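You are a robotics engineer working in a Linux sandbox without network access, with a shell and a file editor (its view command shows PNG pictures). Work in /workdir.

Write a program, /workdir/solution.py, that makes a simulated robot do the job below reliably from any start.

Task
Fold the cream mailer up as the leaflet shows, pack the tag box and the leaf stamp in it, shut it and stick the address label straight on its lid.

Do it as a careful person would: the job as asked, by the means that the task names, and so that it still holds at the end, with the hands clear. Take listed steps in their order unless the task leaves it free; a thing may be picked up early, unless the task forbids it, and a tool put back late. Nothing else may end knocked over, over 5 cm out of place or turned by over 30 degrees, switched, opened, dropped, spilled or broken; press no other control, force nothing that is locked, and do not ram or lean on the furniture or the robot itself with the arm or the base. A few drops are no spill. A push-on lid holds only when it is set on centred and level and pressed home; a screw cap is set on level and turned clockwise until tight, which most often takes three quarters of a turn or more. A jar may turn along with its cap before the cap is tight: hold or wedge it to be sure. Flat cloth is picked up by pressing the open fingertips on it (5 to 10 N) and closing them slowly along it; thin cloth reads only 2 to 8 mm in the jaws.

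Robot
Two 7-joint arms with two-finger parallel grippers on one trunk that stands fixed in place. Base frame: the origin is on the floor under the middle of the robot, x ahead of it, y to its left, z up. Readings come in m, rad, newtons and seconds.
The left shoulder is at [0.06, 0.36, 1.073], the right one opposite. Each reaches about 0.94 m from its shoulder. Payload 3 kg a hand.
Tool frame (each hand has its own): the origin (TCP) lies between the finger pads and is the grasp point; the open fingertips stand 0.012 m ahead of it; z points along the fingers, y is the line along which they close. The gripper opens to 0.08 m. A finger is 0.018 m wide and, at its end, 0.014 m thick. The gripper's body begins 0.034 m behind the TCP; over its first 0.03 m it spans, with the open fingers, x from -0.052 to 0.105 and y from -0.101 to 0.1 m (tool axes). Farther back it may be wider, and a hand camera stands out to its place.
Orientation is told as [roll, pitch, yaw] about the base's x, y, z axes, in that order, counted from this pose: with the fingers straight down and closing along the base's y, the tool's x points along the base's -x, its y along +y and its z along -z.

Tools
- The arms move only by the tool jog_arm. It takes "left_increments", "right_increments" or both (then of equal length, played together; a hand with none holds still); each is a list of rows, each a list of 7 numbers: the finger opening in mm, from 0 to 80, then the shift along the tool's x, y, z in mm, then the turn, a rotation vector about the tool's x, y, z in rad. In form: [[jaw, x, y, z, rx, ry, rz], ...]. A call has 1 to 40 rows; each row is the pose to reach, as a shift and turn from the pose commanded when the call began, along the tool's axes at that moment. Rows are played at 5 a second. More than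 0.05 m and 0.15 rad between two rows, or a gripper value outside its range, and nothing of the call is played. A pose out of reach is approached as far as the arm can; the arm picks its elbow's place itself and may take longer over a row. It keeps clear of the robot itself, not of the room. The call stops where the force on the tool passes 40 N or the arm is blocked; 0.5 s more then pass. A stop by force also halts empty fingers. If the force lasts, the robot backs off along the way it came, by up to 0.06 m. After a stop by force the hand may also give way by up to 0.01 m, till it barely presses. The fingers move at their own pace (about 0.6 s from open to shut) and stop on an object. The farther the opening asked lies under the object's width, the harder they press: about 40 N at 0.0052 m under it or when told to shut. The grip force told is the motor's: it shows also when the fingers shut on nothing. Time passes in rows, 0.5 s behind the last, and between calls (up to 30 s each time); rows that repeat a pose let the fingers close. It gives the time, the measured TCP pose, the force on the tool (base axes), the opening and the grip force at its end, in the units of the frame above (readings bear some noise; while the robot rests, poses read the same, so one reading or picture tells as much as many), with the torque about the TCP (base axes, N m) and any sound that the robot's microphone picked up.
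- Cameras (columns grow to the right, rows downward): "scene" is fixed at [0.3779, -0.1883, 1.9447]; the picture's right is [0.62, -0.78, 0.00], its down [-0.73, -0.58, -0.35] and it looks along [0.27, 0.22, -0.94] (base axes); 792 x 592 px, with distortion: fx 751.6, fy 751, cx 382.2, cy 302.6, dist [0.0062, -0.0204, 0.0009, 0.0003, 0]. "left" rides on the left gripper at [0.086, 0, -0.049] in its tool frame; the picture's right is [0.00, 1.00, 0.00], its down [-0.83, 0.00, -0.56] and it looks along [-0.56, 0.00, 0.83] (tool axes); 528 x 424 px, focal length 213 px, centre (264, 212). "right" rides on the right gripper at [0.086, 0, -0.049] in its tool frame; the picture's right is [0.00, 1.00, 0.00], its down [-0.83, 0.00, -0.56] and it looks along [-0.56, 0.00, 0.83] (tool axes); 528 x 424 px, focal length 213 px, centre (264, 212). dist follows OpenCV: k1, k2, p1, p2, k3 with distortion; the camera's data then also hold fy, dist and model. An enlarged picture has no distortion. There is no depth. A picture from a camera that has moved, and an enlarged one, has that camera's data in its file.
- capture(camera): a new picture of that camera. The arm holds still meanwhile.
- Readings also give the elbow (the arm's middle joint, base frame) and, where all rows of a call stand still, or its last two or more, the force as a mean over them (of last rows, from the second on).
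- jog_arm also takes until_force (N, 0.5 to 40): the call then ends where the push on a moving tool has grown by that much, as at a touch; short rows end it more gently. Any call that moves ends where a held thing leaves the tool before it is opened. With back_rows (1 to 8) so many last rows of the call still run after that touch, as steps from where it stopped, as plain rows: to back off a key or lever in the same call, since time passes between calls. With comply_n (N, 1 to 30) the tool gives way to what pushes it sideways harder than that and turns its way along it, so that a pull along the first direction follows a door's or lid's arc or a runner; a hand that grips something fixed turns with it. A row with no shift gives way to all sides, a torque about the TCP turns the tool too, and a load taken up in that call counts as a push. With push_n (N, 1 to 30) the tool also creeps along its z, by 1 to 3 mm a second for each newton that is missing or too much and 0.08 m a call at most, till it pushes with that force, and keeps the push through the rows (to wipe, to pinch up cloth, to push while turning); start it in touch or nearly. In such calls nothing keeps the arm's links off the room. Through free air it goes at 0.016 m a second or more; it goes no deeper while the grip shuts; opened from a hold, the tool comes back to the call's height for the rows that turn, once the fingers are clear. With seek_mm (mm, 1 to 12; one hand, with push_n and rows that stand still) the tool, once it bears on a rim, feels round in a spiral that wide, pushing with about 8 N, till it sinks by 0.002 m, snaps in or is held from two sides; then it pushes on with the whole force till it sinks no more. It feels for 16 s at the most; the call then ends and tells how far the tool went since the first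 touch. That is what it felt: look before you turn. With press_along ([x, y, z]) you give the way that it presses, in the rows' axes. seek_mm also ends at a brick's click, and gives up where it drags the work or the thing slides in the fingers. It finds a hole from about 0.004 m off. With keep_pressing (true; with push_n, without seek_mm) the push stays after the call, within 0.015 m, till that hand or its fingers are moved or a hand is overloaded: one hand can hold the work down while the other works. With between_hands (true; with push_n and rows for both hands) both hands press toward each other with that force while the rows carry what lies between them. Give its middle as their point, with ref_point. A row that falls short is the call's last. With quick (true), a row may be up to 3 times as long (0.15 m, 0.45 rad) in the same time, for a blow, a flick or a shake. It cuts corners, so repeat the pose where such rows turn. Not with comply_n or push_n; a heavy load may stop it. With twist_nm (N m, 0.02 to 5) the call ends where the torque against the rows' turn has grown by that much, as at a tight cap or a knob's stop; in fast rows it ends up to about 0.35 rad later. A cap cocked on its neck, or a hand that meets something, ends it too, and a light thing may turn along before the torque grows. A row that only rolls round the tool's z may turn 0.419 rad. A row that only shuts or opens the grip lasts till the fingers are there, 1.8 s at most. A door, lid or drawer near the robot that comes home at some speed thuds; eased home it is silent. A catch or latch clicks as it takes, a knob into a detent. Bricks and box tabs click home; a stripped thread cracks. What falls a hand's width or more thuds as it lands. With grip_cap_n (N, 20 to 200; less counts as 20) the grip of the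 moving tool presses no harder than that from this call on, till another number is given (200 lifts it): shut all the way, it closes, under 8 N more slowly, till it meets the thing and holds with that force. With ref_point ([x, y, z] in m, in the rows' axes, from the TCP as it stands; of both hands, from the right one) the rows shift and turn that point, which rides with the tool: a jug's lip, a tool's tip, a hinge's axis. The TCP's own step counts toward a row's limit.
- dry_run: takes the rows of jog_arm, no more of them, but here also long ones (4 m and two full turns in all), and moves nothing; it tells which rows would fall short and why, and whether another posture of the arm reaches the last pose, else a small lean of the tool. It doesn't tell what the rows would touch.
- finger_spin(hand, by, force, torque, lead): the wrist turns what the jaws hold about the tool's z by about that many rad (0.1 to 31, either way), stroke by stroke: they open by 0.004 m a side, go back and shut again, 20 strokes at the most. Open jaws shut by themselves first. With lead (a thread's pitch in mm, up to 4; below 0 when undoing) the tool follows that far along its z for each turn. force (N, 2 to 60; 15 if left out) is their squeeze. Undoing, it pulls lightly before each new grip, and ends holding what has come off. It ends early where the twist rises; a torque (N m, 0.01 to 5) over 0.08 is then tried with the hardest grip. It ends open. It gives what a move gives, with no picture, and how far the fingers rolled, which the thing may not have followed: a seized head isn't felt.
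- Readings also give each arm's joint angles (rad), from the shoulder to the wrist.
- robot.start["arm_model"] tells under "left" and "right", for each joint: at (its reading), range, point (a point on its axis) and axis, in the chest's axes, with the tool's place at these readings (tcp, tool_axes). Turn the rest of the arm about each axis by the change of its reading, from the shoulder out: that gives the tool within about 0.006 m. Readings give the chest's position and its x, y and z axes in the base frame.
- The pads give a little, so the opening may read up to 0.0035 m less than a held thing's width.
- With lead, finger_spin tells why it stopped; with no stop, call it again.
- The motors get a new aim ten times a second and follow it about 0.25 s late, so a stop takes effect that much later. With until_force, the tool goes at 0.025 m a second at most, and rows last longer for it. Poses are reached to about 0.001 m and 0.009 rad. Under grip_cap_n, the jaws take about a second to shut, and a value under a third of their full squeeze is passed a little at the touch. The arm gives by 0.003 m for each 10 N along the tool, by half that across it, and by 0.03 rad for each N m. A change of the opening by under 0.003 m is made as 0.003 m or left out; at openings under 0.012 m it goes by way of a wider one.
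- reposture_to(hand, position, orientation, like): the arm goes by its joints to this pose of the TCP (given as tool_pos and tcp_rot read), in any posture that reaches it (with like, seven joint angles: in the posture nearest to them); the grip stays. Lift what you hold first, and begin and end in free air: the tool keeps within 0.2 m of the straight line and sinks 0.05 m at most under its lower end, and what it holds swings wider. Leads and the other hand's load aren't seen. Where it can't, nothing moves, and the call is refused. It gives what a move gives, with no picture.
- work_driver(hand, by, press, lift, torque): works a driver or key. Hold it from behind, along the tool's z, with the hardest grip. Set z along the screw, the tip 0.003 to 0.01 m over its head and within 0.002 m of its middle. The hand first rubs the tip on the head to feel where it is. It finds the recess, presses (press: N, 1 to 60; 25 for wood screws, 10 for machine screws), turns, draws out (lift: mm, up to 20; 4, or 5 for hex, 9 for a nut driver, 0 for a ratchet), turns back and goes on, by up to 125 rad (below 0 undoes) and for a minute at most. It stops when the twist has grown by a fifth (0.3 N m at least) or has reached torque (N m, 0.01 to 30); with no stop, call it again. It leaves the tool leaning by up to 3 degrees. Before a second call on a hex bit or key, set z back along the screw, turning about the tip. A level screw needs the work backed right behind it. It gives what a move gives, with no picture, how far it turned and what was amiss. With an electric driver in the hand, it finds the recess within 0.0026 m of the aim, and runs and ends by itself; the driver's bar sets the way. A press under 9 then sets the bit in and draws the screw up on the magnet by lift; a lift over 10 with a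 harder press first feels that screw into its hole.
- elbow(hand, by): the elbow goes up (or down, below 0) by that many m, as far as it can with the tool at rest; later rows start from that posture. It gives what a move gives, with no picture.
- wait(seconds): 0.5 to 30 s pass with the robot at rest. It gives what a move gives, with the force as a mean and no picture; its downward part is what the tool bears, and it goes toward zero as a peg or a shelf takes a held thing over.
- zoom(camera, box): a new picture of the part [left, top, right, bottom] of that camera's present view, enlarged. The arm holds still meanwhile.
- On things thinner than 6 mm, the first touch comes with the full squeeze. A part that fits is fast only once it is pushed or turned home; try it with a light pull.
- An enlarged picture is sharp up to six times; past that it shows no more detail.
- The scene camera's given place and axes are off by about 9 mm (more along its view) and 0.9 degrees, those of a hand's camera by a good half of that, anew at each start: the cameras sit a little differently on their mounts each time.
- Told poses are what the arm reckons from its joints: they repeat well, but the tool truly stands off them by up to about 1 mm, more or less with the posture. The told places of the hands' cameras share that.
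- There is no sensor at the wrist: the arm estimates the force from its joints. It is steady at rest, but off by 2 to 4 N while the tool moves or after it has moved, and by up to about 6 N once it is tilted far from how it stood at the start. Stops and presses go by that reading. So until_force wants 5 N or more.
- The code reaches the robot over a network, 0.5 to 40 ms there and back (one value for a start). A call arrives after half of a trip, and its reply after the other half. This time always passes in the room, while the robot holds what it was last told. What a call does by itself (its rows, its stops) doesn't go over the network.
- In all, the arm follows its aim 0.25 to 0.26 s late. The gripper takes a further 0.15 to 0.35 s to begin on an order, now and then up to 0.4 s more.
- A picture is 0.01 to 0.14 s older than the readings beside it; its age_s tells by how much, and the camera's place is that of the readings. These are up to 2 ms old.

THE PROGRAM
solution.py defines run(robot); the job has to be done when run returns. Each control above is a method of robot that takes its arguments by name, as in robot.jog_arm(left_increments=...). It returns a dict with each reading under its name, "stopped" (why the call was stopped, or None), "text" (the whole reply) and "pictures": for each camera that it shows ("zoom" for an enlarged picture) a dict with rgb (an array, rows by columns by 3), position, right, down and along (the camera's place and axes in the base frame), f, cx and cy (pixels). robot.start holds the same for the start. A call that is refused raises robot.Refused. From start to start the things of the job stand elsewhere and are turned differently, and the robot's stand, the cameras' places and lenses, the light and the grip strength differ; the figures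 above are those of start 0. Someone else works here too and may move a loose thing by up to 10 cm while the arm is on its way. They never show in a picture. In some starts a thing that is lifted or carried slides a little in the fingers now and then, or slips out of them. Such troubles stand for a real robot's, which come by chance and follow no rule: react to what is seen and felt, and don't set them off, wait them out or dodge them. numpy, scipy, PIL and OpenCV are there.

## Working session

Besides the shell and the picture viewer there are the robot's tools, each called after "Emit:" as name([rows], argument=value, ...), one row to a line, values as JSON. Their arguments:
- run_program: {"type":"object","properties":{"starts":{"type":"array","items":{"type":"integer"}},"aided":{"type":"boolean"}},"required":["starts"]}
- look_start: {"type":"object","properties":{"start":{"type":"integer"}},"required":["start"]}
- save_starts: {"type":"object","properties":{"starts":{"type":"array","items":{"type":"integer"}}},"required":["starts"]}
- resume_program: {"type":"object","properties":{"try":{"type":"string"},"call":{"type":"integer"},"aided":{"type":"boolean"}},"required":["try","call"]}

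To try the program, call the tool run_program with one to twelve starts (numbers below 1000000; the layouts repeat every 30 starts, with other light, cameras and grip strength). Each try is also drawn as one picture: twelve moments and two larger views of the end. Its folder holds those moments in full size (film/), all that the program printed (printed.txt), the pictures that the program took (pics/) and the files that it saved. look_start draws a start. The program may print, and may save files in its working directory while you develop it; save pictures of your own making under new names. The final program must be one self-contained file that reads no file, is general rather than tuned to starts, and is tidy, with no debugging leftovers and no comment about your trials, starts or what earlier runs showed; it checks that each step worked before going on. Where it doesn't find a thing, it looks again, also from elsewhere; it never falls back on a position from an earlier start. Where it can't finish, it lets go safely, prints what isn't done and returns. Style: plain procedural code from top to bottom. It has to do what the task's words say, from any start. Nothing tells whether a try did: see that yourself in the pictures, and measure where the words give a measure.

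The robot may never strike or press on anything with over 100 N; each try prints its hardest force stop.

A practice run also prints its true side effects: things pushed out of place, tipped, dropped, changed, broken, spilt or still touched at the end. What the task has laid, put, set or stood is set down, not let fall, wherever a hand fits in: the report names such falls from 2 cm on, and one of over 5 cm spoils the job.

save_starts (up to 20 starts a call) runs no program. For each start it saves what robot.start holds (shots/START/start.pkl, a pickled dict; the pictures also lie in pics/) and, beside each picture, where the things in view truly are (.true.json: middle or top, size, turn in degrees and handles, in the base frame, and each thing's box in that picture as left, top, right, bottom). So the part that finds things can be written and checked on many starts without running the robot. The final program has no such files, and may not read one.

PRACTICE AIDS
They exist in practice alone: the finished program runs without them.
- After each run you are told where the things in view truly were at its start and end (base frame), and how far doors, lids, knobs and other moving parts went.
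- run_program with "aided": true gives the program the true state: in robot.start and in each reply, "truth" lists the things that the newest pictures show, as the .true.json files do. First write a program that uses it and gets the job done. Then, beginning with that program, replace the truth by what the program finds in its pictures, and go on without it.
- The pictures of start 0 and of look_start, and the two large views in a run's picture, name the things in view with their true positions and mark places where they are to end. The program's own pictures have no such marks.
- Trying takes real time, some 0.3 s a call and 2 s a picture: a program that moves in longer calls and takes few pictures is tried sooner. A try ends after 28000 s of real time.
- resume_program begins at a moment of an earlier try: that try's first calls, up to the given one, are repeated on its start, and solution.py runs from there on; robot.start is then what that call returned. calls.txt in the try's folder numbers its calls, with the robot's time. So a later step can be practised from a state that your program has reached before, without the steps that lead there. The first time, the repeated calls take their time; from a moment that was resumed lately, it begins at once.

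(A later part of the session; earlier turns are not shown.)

```bash
cd /workdir && ls dev && wc -l dev/*.py && cat dev/mk.sh && cat /tmp/t7.py 2>/dev/null | head -80
```

```text
aid.py
aided.py
aided_053.py
arms.py
debug.py
fold.py
fold_053.py
fold_056.py
fold_old.py
kin.py
lg.sh
lib0.py
looks.py
mk.sh
model.py
model_056.py
model_dev.py
model_old.py
mont.py
motion.py
off.py
reg.py
resid.py
see.py
see_056.py
stub.py
tv.py
vis.py
    25 dev/aid.py
    76 dev/aided.py
    62 dev/aided_053.py
    37 dev/arms.py
    85 dev/debug.py
   679 dev/fold.py
   503 dev/fold_053.py
   652 dev/fold_056.py
   407 dev/fold_old.py
    33 dev/kin.py
    49 dev/lib0.py
    15 dev/looks.py
   109 dev/model.py
   109 dev/model_056.py
     5 dev/model_dev.py
    41 dev/model_old.py
    14 dev/mont.py
   237 dev/motion.py
    50 dev/off.py
    23 dev/reg.py
    23 dev/resid.py
   274 dev/see.py
   252 dev/see_056.py
    47 dev/stub.py
    15 dev/tv.py
    19 dev/vis.py
  3841 total
#!/bin/bash
# usage: mk.sh            -> whole program with logging and shadow checks
#        mk.sh - <<EOF body of run() EOF
cd /workdir; { cat dev/motion.py dev/model.py dev/see.py dev/fold.py dev/kin.py dev/debug.py dev/aided.py; if [ "$1" = - ]; then echo; echo; echo "def run(robot):"; echo "    begin(robot)"; sed 's/^/    /'; fi; } > solution.py; python3 -m py_compile solution.py
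exec(open('dev/off.py').read())
A={'front':90,('back ear',1):92,('back ear',-1):92,('inner',1):41,('inner',-1):41}
for ear in (0,-13,90):
    g=pose_at(vec(-59,55,42),hand_axes(V,V,30),42); print('hold',ear,clear(g,{**A,('front ear',1):ear},12), '| shut', clear((g[0],g[1],3),{**A,('front ear',1):ear},12,skip=('front',)))
A.update({('front ear',1):91,('front ear',-1):91})
hold=pose_at(vec(-59,-55,42),hand_axes(-V,-V,30),3)
def held(angle, lean, jaw): return pose_at(on_flap(vec(59, 90, MID), U, W, angle, 33, -41), hand_axes(-U, U, lean), jaw, depth=0.0)
for most in (56,43):
    for a,lean,j in ((0,most,34),(58,most-58,34),(20,most+4,34),(89,most+4-69,3),(89,most+4-69,34)):
        p=held(a,lean,j); print(most,a,lean,clear(p,{**A,'back':min(a,86)},9,skip=(('back ear',1),)),'gap',round(hand_gap(p,hold)))
```

```bash
cd /workdir && cat dev/motion.py
```

```text
import re

import cv2
import numpy as np
from scipy.optimize import least_squares
from scipy.spatial.transform import Rotation

U, V, W = np.eye(3)
DOWNWARD = np.diag([-1.0, 1.0, -1.0])
HAND = {1: 'left', -1: 'right'}
TABLE = 740.0
TIP = 12.0
FINGER = 14.0
CARD = 2.7
MID = CARD / 2
state = {}


class Trouble(Exception):
    """A step that cannot be finished."""


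def vec(*xyz):
    return np.array(xyz, float)


def unit(v):
    return np.asarray(v, float) / np.linalg.norm(v)


def turn(axis, degrees):
    return Rotation.from_rotvec(unit(axis) * np.radians(degrees)).as_matrix()


def cos(degrees):
    return np.cos(np.radians(degrees))


def sin(degrees):
    return np.sin(np.radians(degrees))


# ---------------------------------------------------------------- arm motion
# Lengths are in mm. A pose is (TCP position, tool axes, jaw opening) in the base frame.

def begin(robot):
    state.update(robot=robot, reading=robot.start, aim={}, heard='', load=None, mount={s: np.zeros(6) for s in HAND}, calibrated=False)
    state.update(origin=vec(560, 240, TABLE), frame=np.eye(3), angles=dict.fromkeys(PANELS, 0.0))
    for s in HAND:
        state['aim'][s] = measured(s)


def measured(s):
    reading, hand = state['reading'], HAND[s]
    axes = Rotation.from_euler('xyz', reading[hand + '_tcp_rot']).as_matrix() @ DOWNWARD
    jaw = float(np.clip(1000 * reading[hand + '_gripper_width'], 0, 80))
    return 1000 * np.array(reading[hand + '_tool_pos']), axes, jaw


def force(s):
    return np.array(state['reading'][HAND[s] + '_ft_force'])


def call(control, **arguments):
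    """Use one of the robot's controls; keep its readings and the sounds heard, and return its text."""
    state['reading'] = getattr(state['robot'], control)(**arguments)
    state['heard'] += ''.join(line for line in state['reading']['text'].splitlines() if line.startswith('heard'))
    return state['reading']['text']


def as_row(s, pose):
    origin, axes, _ = state['aim'][s]
    shift = axes.T @ (pose[0] - origin)
    spin = Rotation.from_matrix(axes.T @ pose[1]).as_rotvec()
    return [float(x) for x in (pose[2], *shift, *spin)]


def rows_through(s, poses, speed=200.0):
    """Poses five a second that lead from the present aim through the given ones."""
    rows, last = [], state['aim'][s]
    for pose in poses:
        spin = Rotation.from_matrix(last[1].T @ pose[1]).as_rotvec()
        count = max(np.linalg.norm(pose[0] - last[0]) / (speed / 5), np.linalg.norm(spin) / 0.14, 1)
        count = int(np.ceil(count - 1e-6))
        for k in np.arange(1, count + 1) / count:
            rows.append((last[0] + k * (pose[0] - last[0]), last[1] @ Rotation.from_rotvec(k * spin).as_matrix(), pose[2]))
        last = pose
    return rows


def play(paths, loose=False, repeats=4, **options):
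    """Play rows for one or both hands; return why the robot stopped early, or None.

    The rows go on after a jolt at the other hand, after the arms have crowded each other, and
    with `loose` after card that the fingers were only pushing has got away from them.
    """
    count = max(len(rows) for rows in paths.values())
    paths = {s: rows + rows[-1:] * (count - len(rows)) for s, rows in paths.items()}
    for first in range(0, count, 40):
        batch = {s: rows[first:first + 40] for s, rows in paths.items()}
        increments = {HAND[s] + '_increments': [as_row(s, pose) for pose in rows] for s, rows in batch.items()}
        text = call('jog_arm', **increments, **options)
        state['aim'].update({s: rows[-1] for s, rows in batch.items()})
        trace(batch)
        why = state['reading']['stopped'] or ('out of reach' if 'out of reach' in text else None)
        if why is None:
            continue
        recover(batch)
        row, crowded = re.search(r'(?:stopped in|can:) row (\d+)', text), 'other arm' in text
        jolt = any(f'({HAND[s]} hand): the force' in text for s in HAND if s not in paths)
        if not (row and repeats and (crowded or jolt or loose and 'held thing' in why)):
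            return why
        if crowded:
            for s in HAND:
                elbow_up(s)
        done = first + min(int(row.group(1)), len(next(iter(batch.values())))) - 1
        rest = {s: rows_through(s, rows[done:done + 1], 60) + rows[done + 1:] for s, rows in paths.items()}
        return play(rest, loose, repeats - 1, **options)
    return None


def recover(moved):
    """After a stop the robot aims at where its hands are; a hand that was holding the work presses again."""
    wanted = state['aim']
    state['aim'] = {s: (*measured(s)[:2], wanted[s][2]) for s in HAND}
    for s in HAND:
        if s not in moved and np.linalg.norm(wanted[s][0] - state['aim'][s][0]) > 3 and not state.get('recovering'):
            state['recovering'] = True
            move(s, wanted[s], speed=15, loose=True, repeats=1)
            state['recovering'] = False


def move(s, *poses, speed=200.0, **options):
    return play({s: rows_through(s, poses, speed)}, **options)


def move_both(routes, speed=200.0):
    return play({s: rows_through(s, poses, speed) for s, poses in routes.items()})


def pause(seconds):
    call('wait', seconds=seconds)


def settle(s):
    """If a hand in free air stands off its aim, tell the robot the aim outright, so that both agree on it again."""
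    position, axes, _ = state['aim'][s]
    if np.linalg.norm(measured(s)[0] - position) < 1.2:
        return
    orientation = Rotation.from_matrix(axes @ DOWNWARD).as_euler('xyz')
    joints = state['reading'][HAND[s] + '_joint angles']
    try:
        call('reposture_to', hand=HAND[s], position=list(position / 1000), orientation=list(orientation), like=joints)
    except state['robot'].Refused:
        return
    trace({s: [state['aim'][s]]})


def elbow_up(s):
    """Raise an elbow that has swung in toward the other arm."""
    position, axes, _ = measured(s)
    shoulder = vec(60, s * 360, 1073)
    outward = s * unit(np.cross(W, position - 207 * axes[:, 2] - shoulder))
    for _ in range(3):
        if (1000 * np.array(state['reading'][HAND[s] + '_elbow']) - shoulder) @ outward > -50:
            return
        text = call('elbow', hand=HAND[s], by=0.1)
        trace({s: [state['aim'][s]]})
        if 'out of reach' in text:
            return


def jaws(s, opening, **options):
    move(s, *[(*state['aim'][s][:2], opening)] * 2, **options)
    return measured(s)[2]


def shifted(pose, shift, jaw=None):
    return pose[0] + np.asarray(shift, float), pose[1], pose[2] if jaw is None else jaw


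def raised(pose, height):
    """The pose with its TCP at least that high over the table."""
    return shifted(pose, W * max(0.0, TABLE + height - pose[0][2]))


def travel(goals, height=150.0):
    """Take hands up to at least the given height, across, and only then down to that height over their goals."""
    routes = {}
    for s, goal in goals.items():
        level = max(height, min(state['aim'][s][0][2] - TABLE, 260))
        routes[s] = [raised(state['aim'][s], height), raised(goal, level), raised(goal, height)]
    if move_both(routes) == 'out of reach':
        move_both({s: route[-1:] for s, route in routes.items()})
    for s in goals:
        elbow_up(s)
        settle(s)


# ---------------------------------------------------------------- poses in the mailer's frame
# u runs from the front wall to the lid, v to the left, w up; the origin is under the middle of the base.

def hand_axes(camera, toward=U, lean=0.0):
    """A hand pointing down with its camera on the given side, its body then leant toward a direction."""
    upright = np.column_stack([camera, np.cross(-W, camera), -W])
    return turn(np.cross(W, toward), lean) @ upright


def pose_at(point, axes, jaw=0.0, side=None, reach=0.0, depth=TIP):
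    """The pose that puts a spot of the fingers on a point.

    The spot lies `depth` ahead of the TCP and `reach` from it along the jaws, toward `side`.
    """
    tcp = np.asarray(point, float) - depth * axes[:, 2]
    if side is not None:
        tcp = tcp - reach * axes[:, 1] * np.sign(axes[:, 1] @ side)
    return state['origin'] + state['frame'] @ tcp, state['frame'] @ axes, float(jaw)


def touching(point, push, axes, jaw=0.0):
    """The pose in which the fingertips, pushing in the given direction, just touch a point."""
    n = axes.T @ unit(push)
    corner = vec(5, FINGER + jaw / 2, 0) * np.tanh(n / 0.1) + vec(0, 0, TIP - 4) + 4 * vec(n[0], 0, n[2]) / max(np.hypot(n[0], n[2]), 0.2)
    return pose_at(point - axes @ corner, axes, jaw, depth=0.0)


def local(point):
    return state['frame'].T @ (point - state['origin'])


def heading():
    return np.degrees(np.arctan2(state['frame'][1, 0], state['frame'][0, 0]))


def on_flap(hinge, out, up, angle, radius, behind=0.0):
    """A point of a flap that is folded by `angle`, `behind` its middle plane on the outer side."""
    return hinge + radius * (cos(angle) * out + sin(angle) * up) + behind * (sin(angle) * out - cos(angle) * up)
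```

```bash
cd /workdir && sed -n 1,350p dev/fold.py
```

```text
# ---------------------------------------------------------------- holding the mailer

def park(s, height=200.0):
    """Take a hand out to its side of the mailer."""
    travel({s: pose_at(vec(-50, s * 270, height), hand_axes(s * V), 60)}, height)


def inspect(s, *names, **limits):
    """Look at the mailer from above one side."""
    travel({s: pose_at(vec(-10, s * 110, 250), hand_axes(s * V, s * V, 10), 80)}, 250)
    return look(s, *names, **limits)


def see_mailer(looking, *arguments):
    """Look at the free-standing mailer; if it has been moved, follow it and look again."""
    try:
        looking(*arguments)
    except Trouble:
        looking(*arguments)


def press(s, point, axes, jaw=0.0, depth=9.0, height=150.0):
    """Hold the flat blank down with the fingertips."""
    target = touching(point, -W, axes, jaw)
    travel({s: target}, height)
    move(s, shifted(target, 12 * W), shifted(target, 4 * W))
    move(s, shifted(target, -depth * W), speed=15)
    if force(s)[2] > 24:
        bear_down(s, (21 - force(s)[2]) / 2.5)


def bear_down(s, depth):
    move(s, shifted(state['aim'][s], -depth * W), speed=15)


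def lift_off(s):
    move(s, shifted(state['aim'][s], 18 * W), speed=60, loose=True)


def take_hold(s, grip, back, what, thickest=5.0, squeeze=0.0):
    """Come in along the fingers, shut them and check that card is between them."""
    move(s, shifted(grip, -back * grip[1][:, 2]), grip, speed=130)
    width = jaws(s, squeeze)
    if not 1.5 < width < thickest:
        raise Trouble(f'the {what} is not in the fingers')
    elbow_up(s)


def let_go(s, opening=28.0, back=55.0):
    jaws(s, opening)
    move(s, shifted(state['aim'][s], 6 * W - back * state['aim'][s][1][:, 2]))


def hold_front_wall(s):
    grip = pose_at(vec(-59, s * 55, 42), hand_axes(s * V, s * V, 30), 42)
    travel({s: shifted(grip, -50 * grip[1][:, 2])}, 120)
    take_hold(s, grip, 50, 'front wall')


def hold_side_wall(s):
    grip = pose_at(vec(-38, s * 90, 40), hand_axes(-U, -U, 12), 32)
    travel({s: shifted(grip, -40 * grip[1][:, 2])}, 130)
    take_hold(s, grip, 40, 'side wall', thickest=13.0, squeeze=6.0)
    bear_down(s, 5)


def hold_lid(s, depth):
    """Grip the upright lid by its top corner and press the mailer onto the table with it."""
    grip = pose_at(vec(61, s * 86, 158), hand_axes(s * V, s * V, 48), 64, depth=0.0)
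    travel({s: shifted(grip, state['frame'] @ vec(-31, s * 120, 0))}, 195)
    take_hold(s, grip, 70, 'lid')
    bear_down(s, depth)


def release():
    """Put back what is carried, let go of the mailer and take both hands clear."""
    if state['load'] is not None:
        travel({-1: state['load']})
        move(-1, state['load'], speed=60, loose=True)
        jaws(-1, min(80, measured(-1)[2] + 26))
        state['load'] = None
    for s in HAND:
        _, axes, width = measured(s)
        if state['aim'][s][2] < width - 1.5:
            jaws(s, min(80, width + 30))
        move(s, shifted(state['aim'][s], -50 * axes[:, 2]), speed=80, loose=True)
    for s in HAND:
        park(s, 260)


# ---------------------------------------------------------------- placing the blank

def survey():
    """Find the blank, the board and the table's edge, and choose where to fold and where to pack."""
    for x, y, height in ((560, 200, 410), (600, 260, 380), (520, 150, 430)):
        travel({s: (vec(x, s * y, TABLE + height), hand_axes(-U, U, 4), 80.0) for s in HAND}, 300)
        views = [take_view(s) for s in HAND]
        state['board'], turned, share = fit_rectangle(views[1], BOARD_SIZE, vec(640, -190, BOARD_TOP), 0.0, -1, 170, 18)
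        if share > 0.55 and find_mailer(views[0], 180, 55):
            break
    else:
        raise Trouble('the blank and the board are not to be seen')
    board_side = state['board'][1] + (100 * cos(turned) + 160 * abs(sin(turned)))
    edge = find_table_edge(views)
    x = max(525, edge + 74)
    state['place'] = vec(min(state['origin'][0], x), np.clip(board_side + 305, 135, max(np.interp(x, (535, 580), (245, 200)), board_side + 259)), TABLE)
    state['packing place'] = vec(x, np.clip(board_side + 240, 135, max(np.interp(x, (535, 580), (265, 180)), board_side + 200)), TABLE)
    travel({-1: (vec(450, -330, 0), DOWNWARD, 80.0)}, 260)


def locate():
    """Find the mailer from high up, wherever it has got to."""
    for u, v in ((-60, 30), (-20, 110), (-110, -20)):
        travel({1: pose_at(vec(u, v, 290), hand_axes(-U), 80)}, 290)
        if find_mailer(take_view(1)):
            return
    raise Trouble('the mailer is not to be seen')


def in_place():
    return np.linalg.norm(state['origin'] - state['place']) < 12 and abs(heading()) < 3


def slide_blank():
    """Draw the flat blank by its two sides in turn to where both hands reach all of it, square to the robot."""
    for _ in range(12):
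        locate()
        if in_place():
            return
        spots = vec(48, 142, CARD), vec(48, -142, CARD)
        ways = [state['place'] + spot - state['origin'] - state['frame'] @ spot for spot in spots]
        spot, way = max(zip(spots, ways), key=lambda pair: np.linalg.norm(pair[1]) - 0.3 * pair[1][0])
        camera = unit(state['frame'].T @ way) * np.sign(way @ (V - U))
        aside = np.cross(W, camera)
        press(1, spot, hand_axes(camera, aside * np.sign(aside @ (V - U) + 1e-6), 18), depth=5.0, height=90)
        move(1, shifted(state['aim'][1], 1.05 * way), speed=30, loose=True)
        lift_off(1)
        shift_mailer(way / 2, 0.0)
    raise Trouble('the blank does not go where it is slid')


def carry_tray():
    """Slide the mailer into place by the front wall, which the left hand holds, and let go."""
    position, axes, jaw = state['aim'][1]
    position, axes = state['place'] + local(position), state['frame'].T @ axes
    move(1, (position, axes, jaw), speed=80, loose=True)
    state.update(origin=state['place'], frame=np.eye(3))
    let_go(1)


def regain():
    """After a mishap: hands clear, find the mailer again and bring it back to its place."""
    release()
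    if 'place' not in state:
        return
    if state['angles']['front'] < 70:
        return slide_blank()
    locate()
    inspect(1)
    if not in_place() and state['angles']['lid'] < 30:
        hold_front_wall(1)
        carry_tray()
        inspect(1)
    park(1)


def calibrate_cameras():
    """Fit each hand camera's mount to its pictures of the flat blank from three sides."""
    for s in HAND:
        park(-s, 250)
        views = []
        for u, v, w, camera in ((-60, 20, 250, -U), (60, 130, 120, -U), (20, 90, 150, s * V), (60, 120, 200, U)):
            move(s, pose_at(vec(u, s * v, w), hand_axes(camera), 80))
            settle(s)
            views.append(take_view(s))
        move(s, pose_at(vec(0, s * 170, 210), hand_axes(s * V), 80))
        stages = (16, 12, 8, 6), (4, 3, 2, 2), (4, 3, 2, 2, 1.5)
        if not find_mailer(views[0]) or [refine_mailer(views, calibrate=True, reaches=stage) for stage in stages][-1] < 0.85:
            raise Trouble('the pictures of the blank do not agree')
    state['calibrated'] = True


# ---------------------------------------------------------------- raising flaps off the table

def feel_table(s, spot, axes):
    """The height at which the table reads under this hand, felt through the card."""
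    tip = pose_at(spot + CARD * W, axes)
    move(s, shifted(tip, 12 * W), shifted(tip, 4 * W))
    for _ in range(3):
        move(s, shifted(tip, 2.5 * W))
        stopped = move(s, shifted(tip, -2 * W), speed=3)
        floor = local(measured(s)[0])[2] - TIP - CARD
        move(s, shifted(tip, 6 * W))
        if not stopped:
            break
    return floor


def lift_edge(s, hinge, out, length, axes, floor, squeeze, feel, top, hold):
    """Push a finger's corner against a flap's edge and carry the edge up by friction."""
    def corner(point):
        return pose_at(point, axes, side=-out, reach=FINGER)

    edge = hinge + length * out + (floor - MID) * W
    move(s, corner(edge + 10 * out + 9 * W), corner(edge + 10 * out + 4 * W), speed=100)
    move(s, corner(edge + 8 * out + 1.6 * W), corner(edge + 3 * out + 1.6 * W), speed=12)
    skim = (2.1 - (local(measured(s)[0])[2] - TIP - floor)) * W
    move(s, corner(edge + 2 * out + skim), corner(edge - feel * out + skim), speed=8)
    slack = (local(measured(s)[0]) - edge) @ out - FINGER
    log('   floor', round(floor, 2), 'height', round(local(measured(s)[0])[2] - TIP - floor, 2), 'slack', round(slack, 2))
    start = hinge + slack * out + (floor + 0.2) * W
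    move(s, *[corner(on_flap(start, out, W, angle, length - squeeze, 0.8)) for angle in (0, 3, *np.linspace(10, top, top // 8))], loose=True)
    pause(hold)
    move(s, *[corner(on_flap(hinge, out, W, angle, length + gap)) for angle, gap in ((top - 4, 12), (top - 25, 35))], speed=100, loose=True)


def raise_flap(s, name, hinge, out, length, camera, least, floor=None, squeeze=3.5, feel=4.5, top=80, hold=2.0):
    """Lift a flap off the table until it stays up by at least `least` degrees."""
    axes = hand_axes(camera)
    for attempt in range(6):
        travel({s: pose_at(hinge + (length + 20) * out, axes, 70)}, 125)
        if look(s, name) >= least:
            return
        if floor is None:
            floor = feel_table(s, hinge + (length - 18) * out - MID * W, axes)
        lift_edge(s, hinge, out, length, axes, floor - 0.15 * attempt, squeeze + 0.5 * attempt, feel + attempt, top, hold)
    raise Trouble(f'a flap ({name}) does not come up')


def fold_back_ear(s):
    """Push a raised back ear right over, so that it springs back to upright."""
    hinge, out, axes = vec(84, s * 90, MID), s * V, hand_axes(-U, s * V, 20)

    def corner(point):
        return pose_at(point, axes, side=-out, reach=FINGER)

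    under = [hinge + 56 * (cos(a) * out + sin(a) * W) - 13 * W - 4 * out for a in range(35, 76, 10)]
    over = [on_flap(hinge, out, W, a, 42, MID) for a in np.linspace(85, 153, 9)]
    back = [on_flap(hinge, out, W, a, r, MID) for a, r in ((130, 42), (110, 42), (90, 42), (70, 48), (70, 80))]
    entry = hinge + 62 * out + 14 * W
    for _ in range(3):
        if state['angles']['back ear', s] > 80:
            return
        move(s, corner(entry + 12 * out + 50 * W), corner(entry))
        move(s, *map(corner, [entry - 12 * out] + under + over), speed=50, loose=True)
        pause(10)
        move(s, *map(corner, back), speed=80, loose=True)
        travel({s: pose_at(vec(60, s * 190, 0), hand_axes(-U), 70)}, 120)
        look(s, ('back ear', s), low=20)
    raise Trouble('a back ear does not stand')


def crease_side(s):
    """Stand up the back ear and raise the inner wall on one side."""
    holding = hand_axes(-s * V, -s * V, 25)
    travel({s: pose_at(vec(84, s * 170, 0), hand_axes(-U), 70), -s: pose_at(vec(-20, -s * 100, 0), holding, 60)})
    press(-s, vec(-20, -s * 30, CARD), holding, 60, depth=7.5)
    raise_flap(s, ('back ear', s), vec(84, s * 90, MID), s * V, 56, -U, least=24)
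    fold_back_ear(s)
    raise_flap(s, ('inner', s), vec(-20, s * 159, MID), s * V, 58, -U, least=30, hold=6.0)
    lift_off(-s)


def fold_front_wall():
    """Scoop the slightly raised front wall up with the narrow side of the fingers and push it right over."""
    hinge, out = vec(-59, -4, MID), -U

    def axes(a):
        return hand_axes(out, out, np.interp(a, (60, 150), (12, 27)))

    def under(a, gap=0.0):
        tip = on_flap(hinge, out, W, a, 59 - np.interp(a, (20, 50), (4, 1)), MID) + gap * out + 9 * axes(a)[:, 0] + 13 * axes(a)[:, 2]
        return pose_at(tip + max(0, 4 - tip[2]) * W, axes(a))

    def over(a):
        return touching(on_flap(hinge, out, W, a, np.interp(a, (85, 125, 150), (48, 52, 47)), MID), -on_flap(0, out, W, a, 0, 1), axes(a))

    move(1, shifted(under(12, 25), 70 * W), shifted(under(12, 25), 25 * W), shifted(under(12, 14), 4 * W), under(12, 10))
    move(1, *map(under, range(12, 77, 8)), *map(over, np.linspace(85, 149, 9)), speed=40, loose=True)
    pause(14)
    move(1, *map(over, (130, 110, 90, 75)), shifted(over(75), state['frame'] @ (20 * out + 30 * W)), speed=80, loose=True)


def stand_front_wall():
    """Lift the front wall by its edge and fold it over, while the right hand holds the base down."""
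    holding = turn(V, 20) @ hand_axes(U, -V, 20)
    travel({-1: pose_at(vec(10, -200, 0), hand_axes(-V)), 1: pose_at(vec(-45, 24, 0), hand_axes(V))})
    floor = feel_table(1, vec(-45, 24, 0), hand_axes(V))
    travel({1: pose_at(vec(-138, 60, 0), hand_axes(V), 70)}, 125)
    press(-1, vec(10, -40, CARD), holding, depth=13.0)
    raise_flap(1, 'front', vec(-59, 24, MID), -U, 59, V, least=13, floor=floor, squeeze=5.5, feel=10, top=50, hold=3.0)
    for enough in (82, 82, 78, 75, 75):
        lift_off(-1)
        if state['angles']['front'] > enough:
            return travel({-1: pose_at(vec(0, -170, 0), hand_axes(-V), 60)})
        press(-1, vec(13, -42, CARD), holding, depth=13.0, height=30)
        fold_front_wall()
        travel({1: pose_at(vec(-100, 70, 0), hand_axes(V), 70)}, 130)
        look(1, 'front', ('front ear', 1), ('front ear', -1), low=-20)
    raise Trouble('the front wall does not stand')


# ---------------------------------------------------------------- erecting the tray

def fold_front_ear(s):
    """Sweep a front ear round until it nearly lies on the front wall, while the other hand holds that wall."""
    axes, hinge = hand_axes(s * V, s * V, 8), vec(-59, s * 90, 37)

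    def sweep(angle):
        return touching(on_flap(hinge, s * V, U, angle, 38, MID), -on_flap(0, s * V, U, angle, 0, 1), axes)

    travel({s: pose_at(vec(-75, s * 150, 0), hand_axes(s * V), 70)}, 130)
    hold_front_wall(-s)
    state['angles']['front'] = 90
    for _ in range(4):
        if look(s, ('front ear', s), low=-20) > 80:
            return let_go(-s)
        start = shifted(sweep(0), state['frame'] @ (-24 * U))
        travel({s: start}, 110)
        move(s, start)
        path = [sweep(a) for a in (*range(0, 150, 10), 153)]
        move(s, *path, speed=60, loose=True)
        pause(10)
        move(s, *path[:6:-1], raised(path[7], 110), speed=100, loose=True)
        travel({s: pose_at(vec(-75, s * 150, 0), hand_axes(s * V), 70)}, 130)
    raise Trouble('a front ear does not stay in')


def raise_back_wall():
    """Turn the back wall up by its left ear in two goes; the right hand then holds it by the lid."""
    def held(angle, lean, jaw):
        return pose_at(on_flap(vec(59, 90, MID), U, W, angle, 33, -41), hand_axes(-U, U, lean), jaw, depth=0.0)

    travel({1: pose_at(vec(-20, 150, 0), hand_axes(V), 70)}, 200)
    hold_front_wall(-1)
    rest = max(0.0, look(1, 'back', high=90))
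    travel({1: pose_at(vec(120, 90, 0), hand_axes(-U, U, 20), 34)}, 130)
    most = np.interp(state['origin'][0], (470, 580), (56, 43))
    for start, end, lean in ((rest, 58, most), (max(rest, 20), 89, most + 4)):
        jaws(1, 34)
        take_hold(1, held(start, lean, 34), 0, 'back ear')
        move(1, *[held(angle, lean + start - angle, 0) for angle in np.linspace(start, end, 13)], speed=60)
        pause(3)
    state['angles'].update(back=85, lid=5)
    let_go(-1)
    hold_lid(-1, 11)
    let_go(1, 34, 60)
```

```bash
cd /workdir && sed -n 350,680p dev/fold.py
```

```text
def seat_tabs(s, astride):
    """Squeeze a rolled wall so that its tabs stand over the slots, and press it down with the palm till they click home."""
    state['heard'], depth = '', 10.0
    for _ in range(5):
        move(s, astride(20, 15), astride(20, 15), speed=20, loose=True)
        if jaws(s, 7.3, loose=True) < 8.0:
            return False
        for jaw in (7.3, 12):
            jaws(s, jaw, loose=True)
            for _ in range(5):
                stopped = move(s, astride(depth + 1, jaw), astride(depth, jaw), astride(depth, jaw), speed=8, loose=True)
                if stopped or force(s)[2] > 32:
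                    break
                depth -= min(3.0, (35.5 - force(s)[2]) / 2.8)
            depth += 2.5 * bool(stopped)
            pause(2)
        if 'click' in state['heard'] and not stopped:
            return True
    return 'click' in state['heard']


def roll_over(s):
    """Stand a side wall up, roll it over the ears and lock it in the slots."""
    upright = hand_axes(-U)

    def pulled(outer, inner, jaw=0.0):
        point = vec(-6, s * 93, MID)
        for angle, length in ((outer, 59), ((outer + inner) / 2, 7), (inner, 36)):
            point = on_flap(point, s * V, W, angle, length)
        return pose_at(point, hand_axes(-U, s * V, 90 - inner), jaw)

    def inner_finger(v, w, jaw, reach):
        return pose_at(vec(-6, s * v, w), upright, jaw, side=-s * V, reach=jaw / 2 + reach)

    def over(angle, radius, jaw, reach):
        _, v, w = on_flap(vec(0, 90, 60), W, -V, angle, radius, 3)
        return inner_finger(v, w, jaw, reach)

    def astride(w, jaw, v=90.5):
        return pose_at(vec(-6, s * v, w), upright, jaw)

    travel({s: pose_at(vec(-30, s * 150, 0), upright, 70)}, 160)
    look(s)
    take_hold(s, shifted(pulled(0, 64, 70), -2 * W), 60, 'inner wall')
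    move(s, *[pulled(outer, min(64 + outer, 101)) for outer in range(0, 85, 6)], speed=80)
    pause(4)
    jaws(s, 60)
    move(s, inner_finger(85, 135, 70, FINGER))
    for _ in range(2):
        move(s, inner_finger(178, 135, 70, FINGER), inner_finger(178, 82, 70, FINGER))
        move(s, *[over(a, 45 + a / 13, 70, FINGER) for a in range(0, 91, 10)], speed=80, loose=True)
        move(s, *[over(a, 38, min(70, 38 * sin(a) + 3 * abs(cos(a)) + 6 + 0.4 * (135 - a)), 0) for a in np.linspace(90, 135, 7)], speed=60, loose=True)
        move(s, astride(33, 28, 83), astride(27, 20), astride(25, 16), speed=20, loose=True)
        locked = seat_tabs(s, astride)
        move(s, astride(30, 24), astride(40, 60), astride(135, 60), speed=100, loose=True)
        if locked:
            state['angles'].update({(part, s): 90 for part in ('outer', 'top', 'inner', 'front ear', 'back ear')})
            return
    raise Trouble('a side wall does not lock')


def close_left_side():
    raise_back_wall()
    roll_over(1)
    park(1)
    let_go(-1, 40, 70)
    park(-1)


def close_right_side():
    inspect(1)
    hold_front_wall(1)
    bear_down(1, 5)
    roll_over(-1)
    state['angles'].update(back=90, lid=0)
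    state['place'] = state['packing place']
    travel({-1: pose_at(vec(-50, -330, 0), hand_axes(-U), 70)}, 190)
    bear_down(1, -4)
    carry_tray()
    park(1)


# ---------------------------------------------------------------- packing and shutting

def pick_up(name):
    """Take a thing by its sides; return the width held, or None."""
    _, width, _, _ = THINGS[name]
    top, turned, _ = find_thing(name)
    grip = top + (TIP - 9) * W, hand_axes(-vec(cos(turned), sin(turned), 0)), width + 26.0
    move(-1, shifted(grip, 70 * W), shifted(grip, 18 * W))
    if not move(-1, grip, speed=25, until_force=15) and abs(jaws(-1, 0) - width) < 5:
        state['load'] = shifted(grip, W, 0.0)
        return measured(-1)[2]
    jaws(-1, 80)
    return None


def look_into_tray(v, jaw):
    travel({-1: pose_at(vec(-15, v, 150), hand_axes(-U), jaw)}, 115)
    look(-1)


def pack(name, v):
    """Carry a thing from the board into the tray, and see that it lies there."""
    for _ in range(5):
        held = pick_up(name)
        if held is None:
            continue
        travel({-1: pose_at(vec(-15, min(-255, local(state['load'][0])[1]), 0), hand_axes(-U))}, 115)
        see_mailer(look_into_tray, v, 0.0)
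        if measured(-1)[2] > held - 5:
            place = pose_at(vec(0, v, 19.5), hand_axes(-U))
            move(-1, shifted(place, 80 * W), shifted(place, 15 * W), speed=120)
            move(-1, place, speed=25, until_force=15)
        state['load'] = None
        jaws(-1, held + 7)
        move(-1, raised(state['aim'][-1], 115))
        see_mailer(look_into_tray, v, 80.0)
        if colour_patch(state['view'], name, state['origin'] + 20 * W, (52, 80)) is not None:
            return
    raise Trouble(f'the {name} is not in the tray')


def fold_tuck():
    """Push the tuck flap forward and down while the right hand holds the lid."""
    axes = hand_axes(-U)

    def sweep(angle):
        radius = np.interp(angle, (75, 105), (42, 33))
        return touching(on_flap(vec(61, 25, 175.3), W, -U, angle, radius, MID), -on_flap(0, W, -U, angle, 0, 1), axes)

    for _ in range(4):
        park(-1)
        if inspect(1, 'tuck') > 55:
            return
        hold_lid(-1, 8)
        start = shifted(sweep(0), state['frame'] @ (18 * U))
        travel({1: start}, 265)
        move(1, start)
        path = [sweep(a) for a in range(0, 116, 10)] + [sweep(115)]
        move(1, *path, speed=60, loose=True)
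        pause(8)
        move(1, *path[:5:-1], raised(path[6], 265), speed=100, loose=True)
        park(1, 255)
        let_go(-1, 40, 70)
    raise Trouble('the tuck flap does not stay folded')


def fold_wing(s):
    """Sweep a wing of the upright lid round until it nearly lies on the lid, while the other hand holds the tray."""
    axes = hand_axes(s * V, s * V, 65)

    def sweep(angle):
        hinge = vec(60 - 9 * cos(angle), s * 82.6, 122)
        return touching(on_flap(hinge, s * V, -U, angle, 40, MID), -on_flap(0, s * V, -U, angle, 0, 1), axes)

    travel({s: pose_at(vec(-50, s * 200, 0), hand_axes(s * V), 70)}, 170)
    hold_side_wall(-s)
    for _ in range(4):
        if inspect(s, ('wing', s)) > 86:
            return let_go(-s)
        start = shifted(sweep(0), state['frame'] @ (30 * U))
        aside = shifted(start, state['frame'] @ (s * 40 * V))
        move(s, pose_at(vec(-50, s * 200, 230), hand_axes(s * V, s * V, 20)))
        move(s, shifted(aside, state['frame'] @ (-70 * U + 20 * W)), aside, start)
        path = [sweep(a) for a in (*range(0, 150, 10), 155)]
        move(s, *path, speed=60, loose=True)
        pause(11)
        move(s, *path[:7:-1], shifted(path[8], state['frame'] @ (s * 60 * V)), speed=100, loose=True)
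        travel({s: pose_at(vec(-50, s * 200, 0), hand_axes(s * V), 70)}, 170)
    raise Trouble('a wing of the lid does not stay in')


def shut_lid():
    """Take lid and tuck flap between the fingers like a roof, lead the flap into the tray and press the lid home."""
    hinge = vec(61, 0, 60.35)

    def roof(tilt, fold, spare=0.0):
        axes = hand_axes(V, U, min(np.interp(state['origin'][0], (540, 580), (45, 37)), 53 - tilt))
        front = on_flap(on_flap(hinge, W, -U, tilt, 115), W, -U, tilt + fold, 31, MID)
        normal, back = on_flap(0, W, -U, tilt, 0, 1), axes[:, 1] * np.sign(axes[0, 1])
        jaw = (MID + spare - (front - hinge) @ normal) / (back @ normal)
        return pose_at(front + jaw / 2 * back, axes, jaw)

    def pushed(u, w, pitch, jaw):
        return pose_at(vec(u, 0, w), hand_axes(V, U, pitch), jaw, side=U, reach=jaw / 2)

    park(-1)
    for _ in range(3):
        lid = inspect(1, 'lid', low=-10, high=95)
        if lid > 85:
            return
        tuck = look(1, 'tuck', low=40)
        tilt = min(lid + 15, 58)
        start = roof(lid, tuck - 20, 18)
        travel({1: start}, 250)
        move(1, start, speed=120)
        squeeze = ((lid, tuck, 12), (lid + 3, tuck + 3, 9), (tilt - 5, tuck + 8, 6), (tilt, 87, 3), (tilt, 95, 2), (tilt, 103, 1), (tilt, 112, 0))
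        move(1, *[roof(*shape) for shape in squeeze], speed=30, loose=True)
        move(1, *[roof(angle, 112) for angle in np.linspace(tilt + 4, 72, 14)], speed=70, loose=True)
        move(1, pushed(-1, 78, -15, 53), pushed(-2, 75, -10, 56), pushed(-3, 72, -5, 62), speed=15, loose=True)
        move(1, pushed(-3, 70, -3, 70), pushed(-3, 68, -1, 79), pushed(-3, 68, -1, 79), speed=15, loose=True)
        move(1, pushed(-4, 62, 0, 79), pushed(-4, 54, 0, 79), speed=10, loose=True)
        pause(6)
        move(1, raised(state['aim'][1], 180), loose=True)
        shift_mailer(-8 * state['frame'][:, 0], 0.0)
        state['angles'].update(lid=91, tuck=88)
    raise Trouble('the lid does not stay shut')


# ---------------------------------------------------------------- the label

def pick_label():
    """Pinch the right corner of the label where it overhangs the feeder, and peel it off; return that corner's u on the lid."""
    centre, turned, view = find_thing('label')
    deep, left = vec(cos(turned), sin(turned), 0), vec(-sin(turned), cos(turned), 0)
    beside = centre + np.array([[along * deep + across * left for across in range(-30, 31, 5)] for along in (-60, 60)])
    near, far = sample(view['colour'], project(view, beside)).mean(1) @ vec(-1, 0, 1)
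    overhang = 1 if near > far else -1
    axes = hand_axes(-deep, -left, 67)
    grip = centre + 28 * overhang * deep - 28 * left + 5 * W - TIP * axes[:, 2], axes, 26.0
    away = shifted(grip, -40 * left + 12 * W)
    travel({-1: away}, 190)
    move(-1, away, shifted(grip, -18 * left + 3 * W), speed=120)
    if move(-1, grip, speed=40):
        raise Trouble('the fingers do not reach the label')
    jaws(-1, 0)
    state['load'] = shifted(grip, 3 * W, 0.0)
    move(-1, shifted(grip, 15 * W, 0.0), shifted(grip, 55 * W + 15 * overhang * deep, 0.0), speed=25, loose=True)
    return 28 * overhang


def dab(u, v, axes):
    spot = touching(vec(u, v, 61.7), -W, axes)
    move(1, shifted(spot, 6 * W), speed=120)
    move(1, shifted(spot, -3.5 * W), shifted(spot, -3.5 * W), speed=20, loose=True)


def stick_label():
    """Lay the label's free end on the lid, press it on with the other hand, let go and press down the rest."""
    def held(v, w, jaw=0.0):
        return pose_at(vec(u, v, w), twist @ hand_axes(-U, -V, 62), jaw, depth=0.0)

    u, twist = pick_label(), np.eye(3)
    see_mailer(inspect, 1)
    hanging, presser = turn(U, -35), hand_axes(V, V, 15)
    travel({-1: held(-50, 140)}, 160)
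    for _ in range(3):
        move(-1, held(-50, 140), speed=60)
        guess = state['origin'] + state['frame'] @ vec(0, -14, 115)
        centre, askew, share = fit_rectangle(take_view(1), THINGS['label'][0], guess, 0.0, 1, 15, 20, state['frame'] @ hanging)
        log('hanging', local(centre), round(askew, 1), round(share, 2))
        if share < 0.6:
            raise Trouble('the label is not in the fingers')
        if abs(askew) < 2.5 and abs(local(centre)[0]) < 4:
            break
        twist = turn(hanging[:, 2], -askew) @ twist
        u -= local(centre)[0] + 44 * sin(askew)
    travel({1: pose_at(vec(0, 120, 130), presser)}, 160)
    move(-1, held(-50, 120), speed=100)
    move(-1, held(-50, 111), held(-54, 100), held(-57.5, 88), speed=20, loose=True)
    state['load'] = None
    move(1, pose_at(vec(0, 10, 100), presser))
    dab(0, 10, presser)
    move(-1, *[held(-58, 92, 10)] * 3, loose=True)
    move(-1, held(-84, 94, 10), speed=20, loose=True)
    move(-1, held(-150, 170, 10))
    park(-1)
    lift_off(1)
    for v in np.linspace(12, -62, 8):
        dab(0, v, hand_axes(-U, V, 10))
        move(1, shifted(state['aim'][1], 10 * W))


def check_box():
    """See that the lid is shut and the label lies straight on it, and take the hands clear."""
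    lid = inspect(1, 'lid', low=40, high=95)
    guess = state['origin'] + state['frame'] @ vec(0, -21, 62)
    centre, askew, share = fit_rectangle(state['view'], THINGS['label'][0], guess, 0.0, 1, 20, 20, state['frame'])
    log('laid', local(centre), round(askew, 1), round(share, 2))
    park(1)
    if lid < 85 or share < 0.6 or abs(askew) > 6:
        raise Trouble('the label is not seen straight on a shut lid')


# ---------------------------------------------------------------- the job

def attempt(step, *arguments):
    """Do a step; after a mishap, start it afresh, twice at the most."""
    for _ in range(2):
        try:
            return step(*arguments)
        except Trouble as trouble:
            log('!! TROUBLE', trouble)
            regain()
    return step(*arguments)


def run(robot):
    begin(robot)
    steps = [
        ('find the blank', survey),
        ('slide it within reach', slide_blank),
        ('measure it', calibrate_cameras),
        ('crease its left side', crease_side, 1),
        ('crease its right side', crease_side, -1),
        ('stand the front wall up', stand_front_wall),
        ('fold the right front ear in', fold_front_ear, -1),
        ('fold the left front ear in', fold_front_ear, 1),
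        ('raise the back wall and lock the left side', close_left_side),
        ('lock the right side', close_right_side),
        ('pack the tag box', pack, 'tag box', 28),
        ('pack the leaf stamp', pack, 'leaf stamp', -30),
        ('fold the tuck flap', fold_tuck),
        ('fold the left wing', fold_wing, 1),
        ('fold the right wing', fold_wing, -1),
        ('shut the lid', shut_lid),
        ('stick the label on', stick_label),
        ('check the box', check_box),
    ]
    try:
        while steps:
            log('==', steps[0][0])
            attempt(*steps[0][1:])
            steps.pop(0)
    except (Trouble, robot.Refused) as trouble:
        print(f'Stopped: {trouble}. Not done:', '; '.join(step[0] for step in steps))
        release()
```

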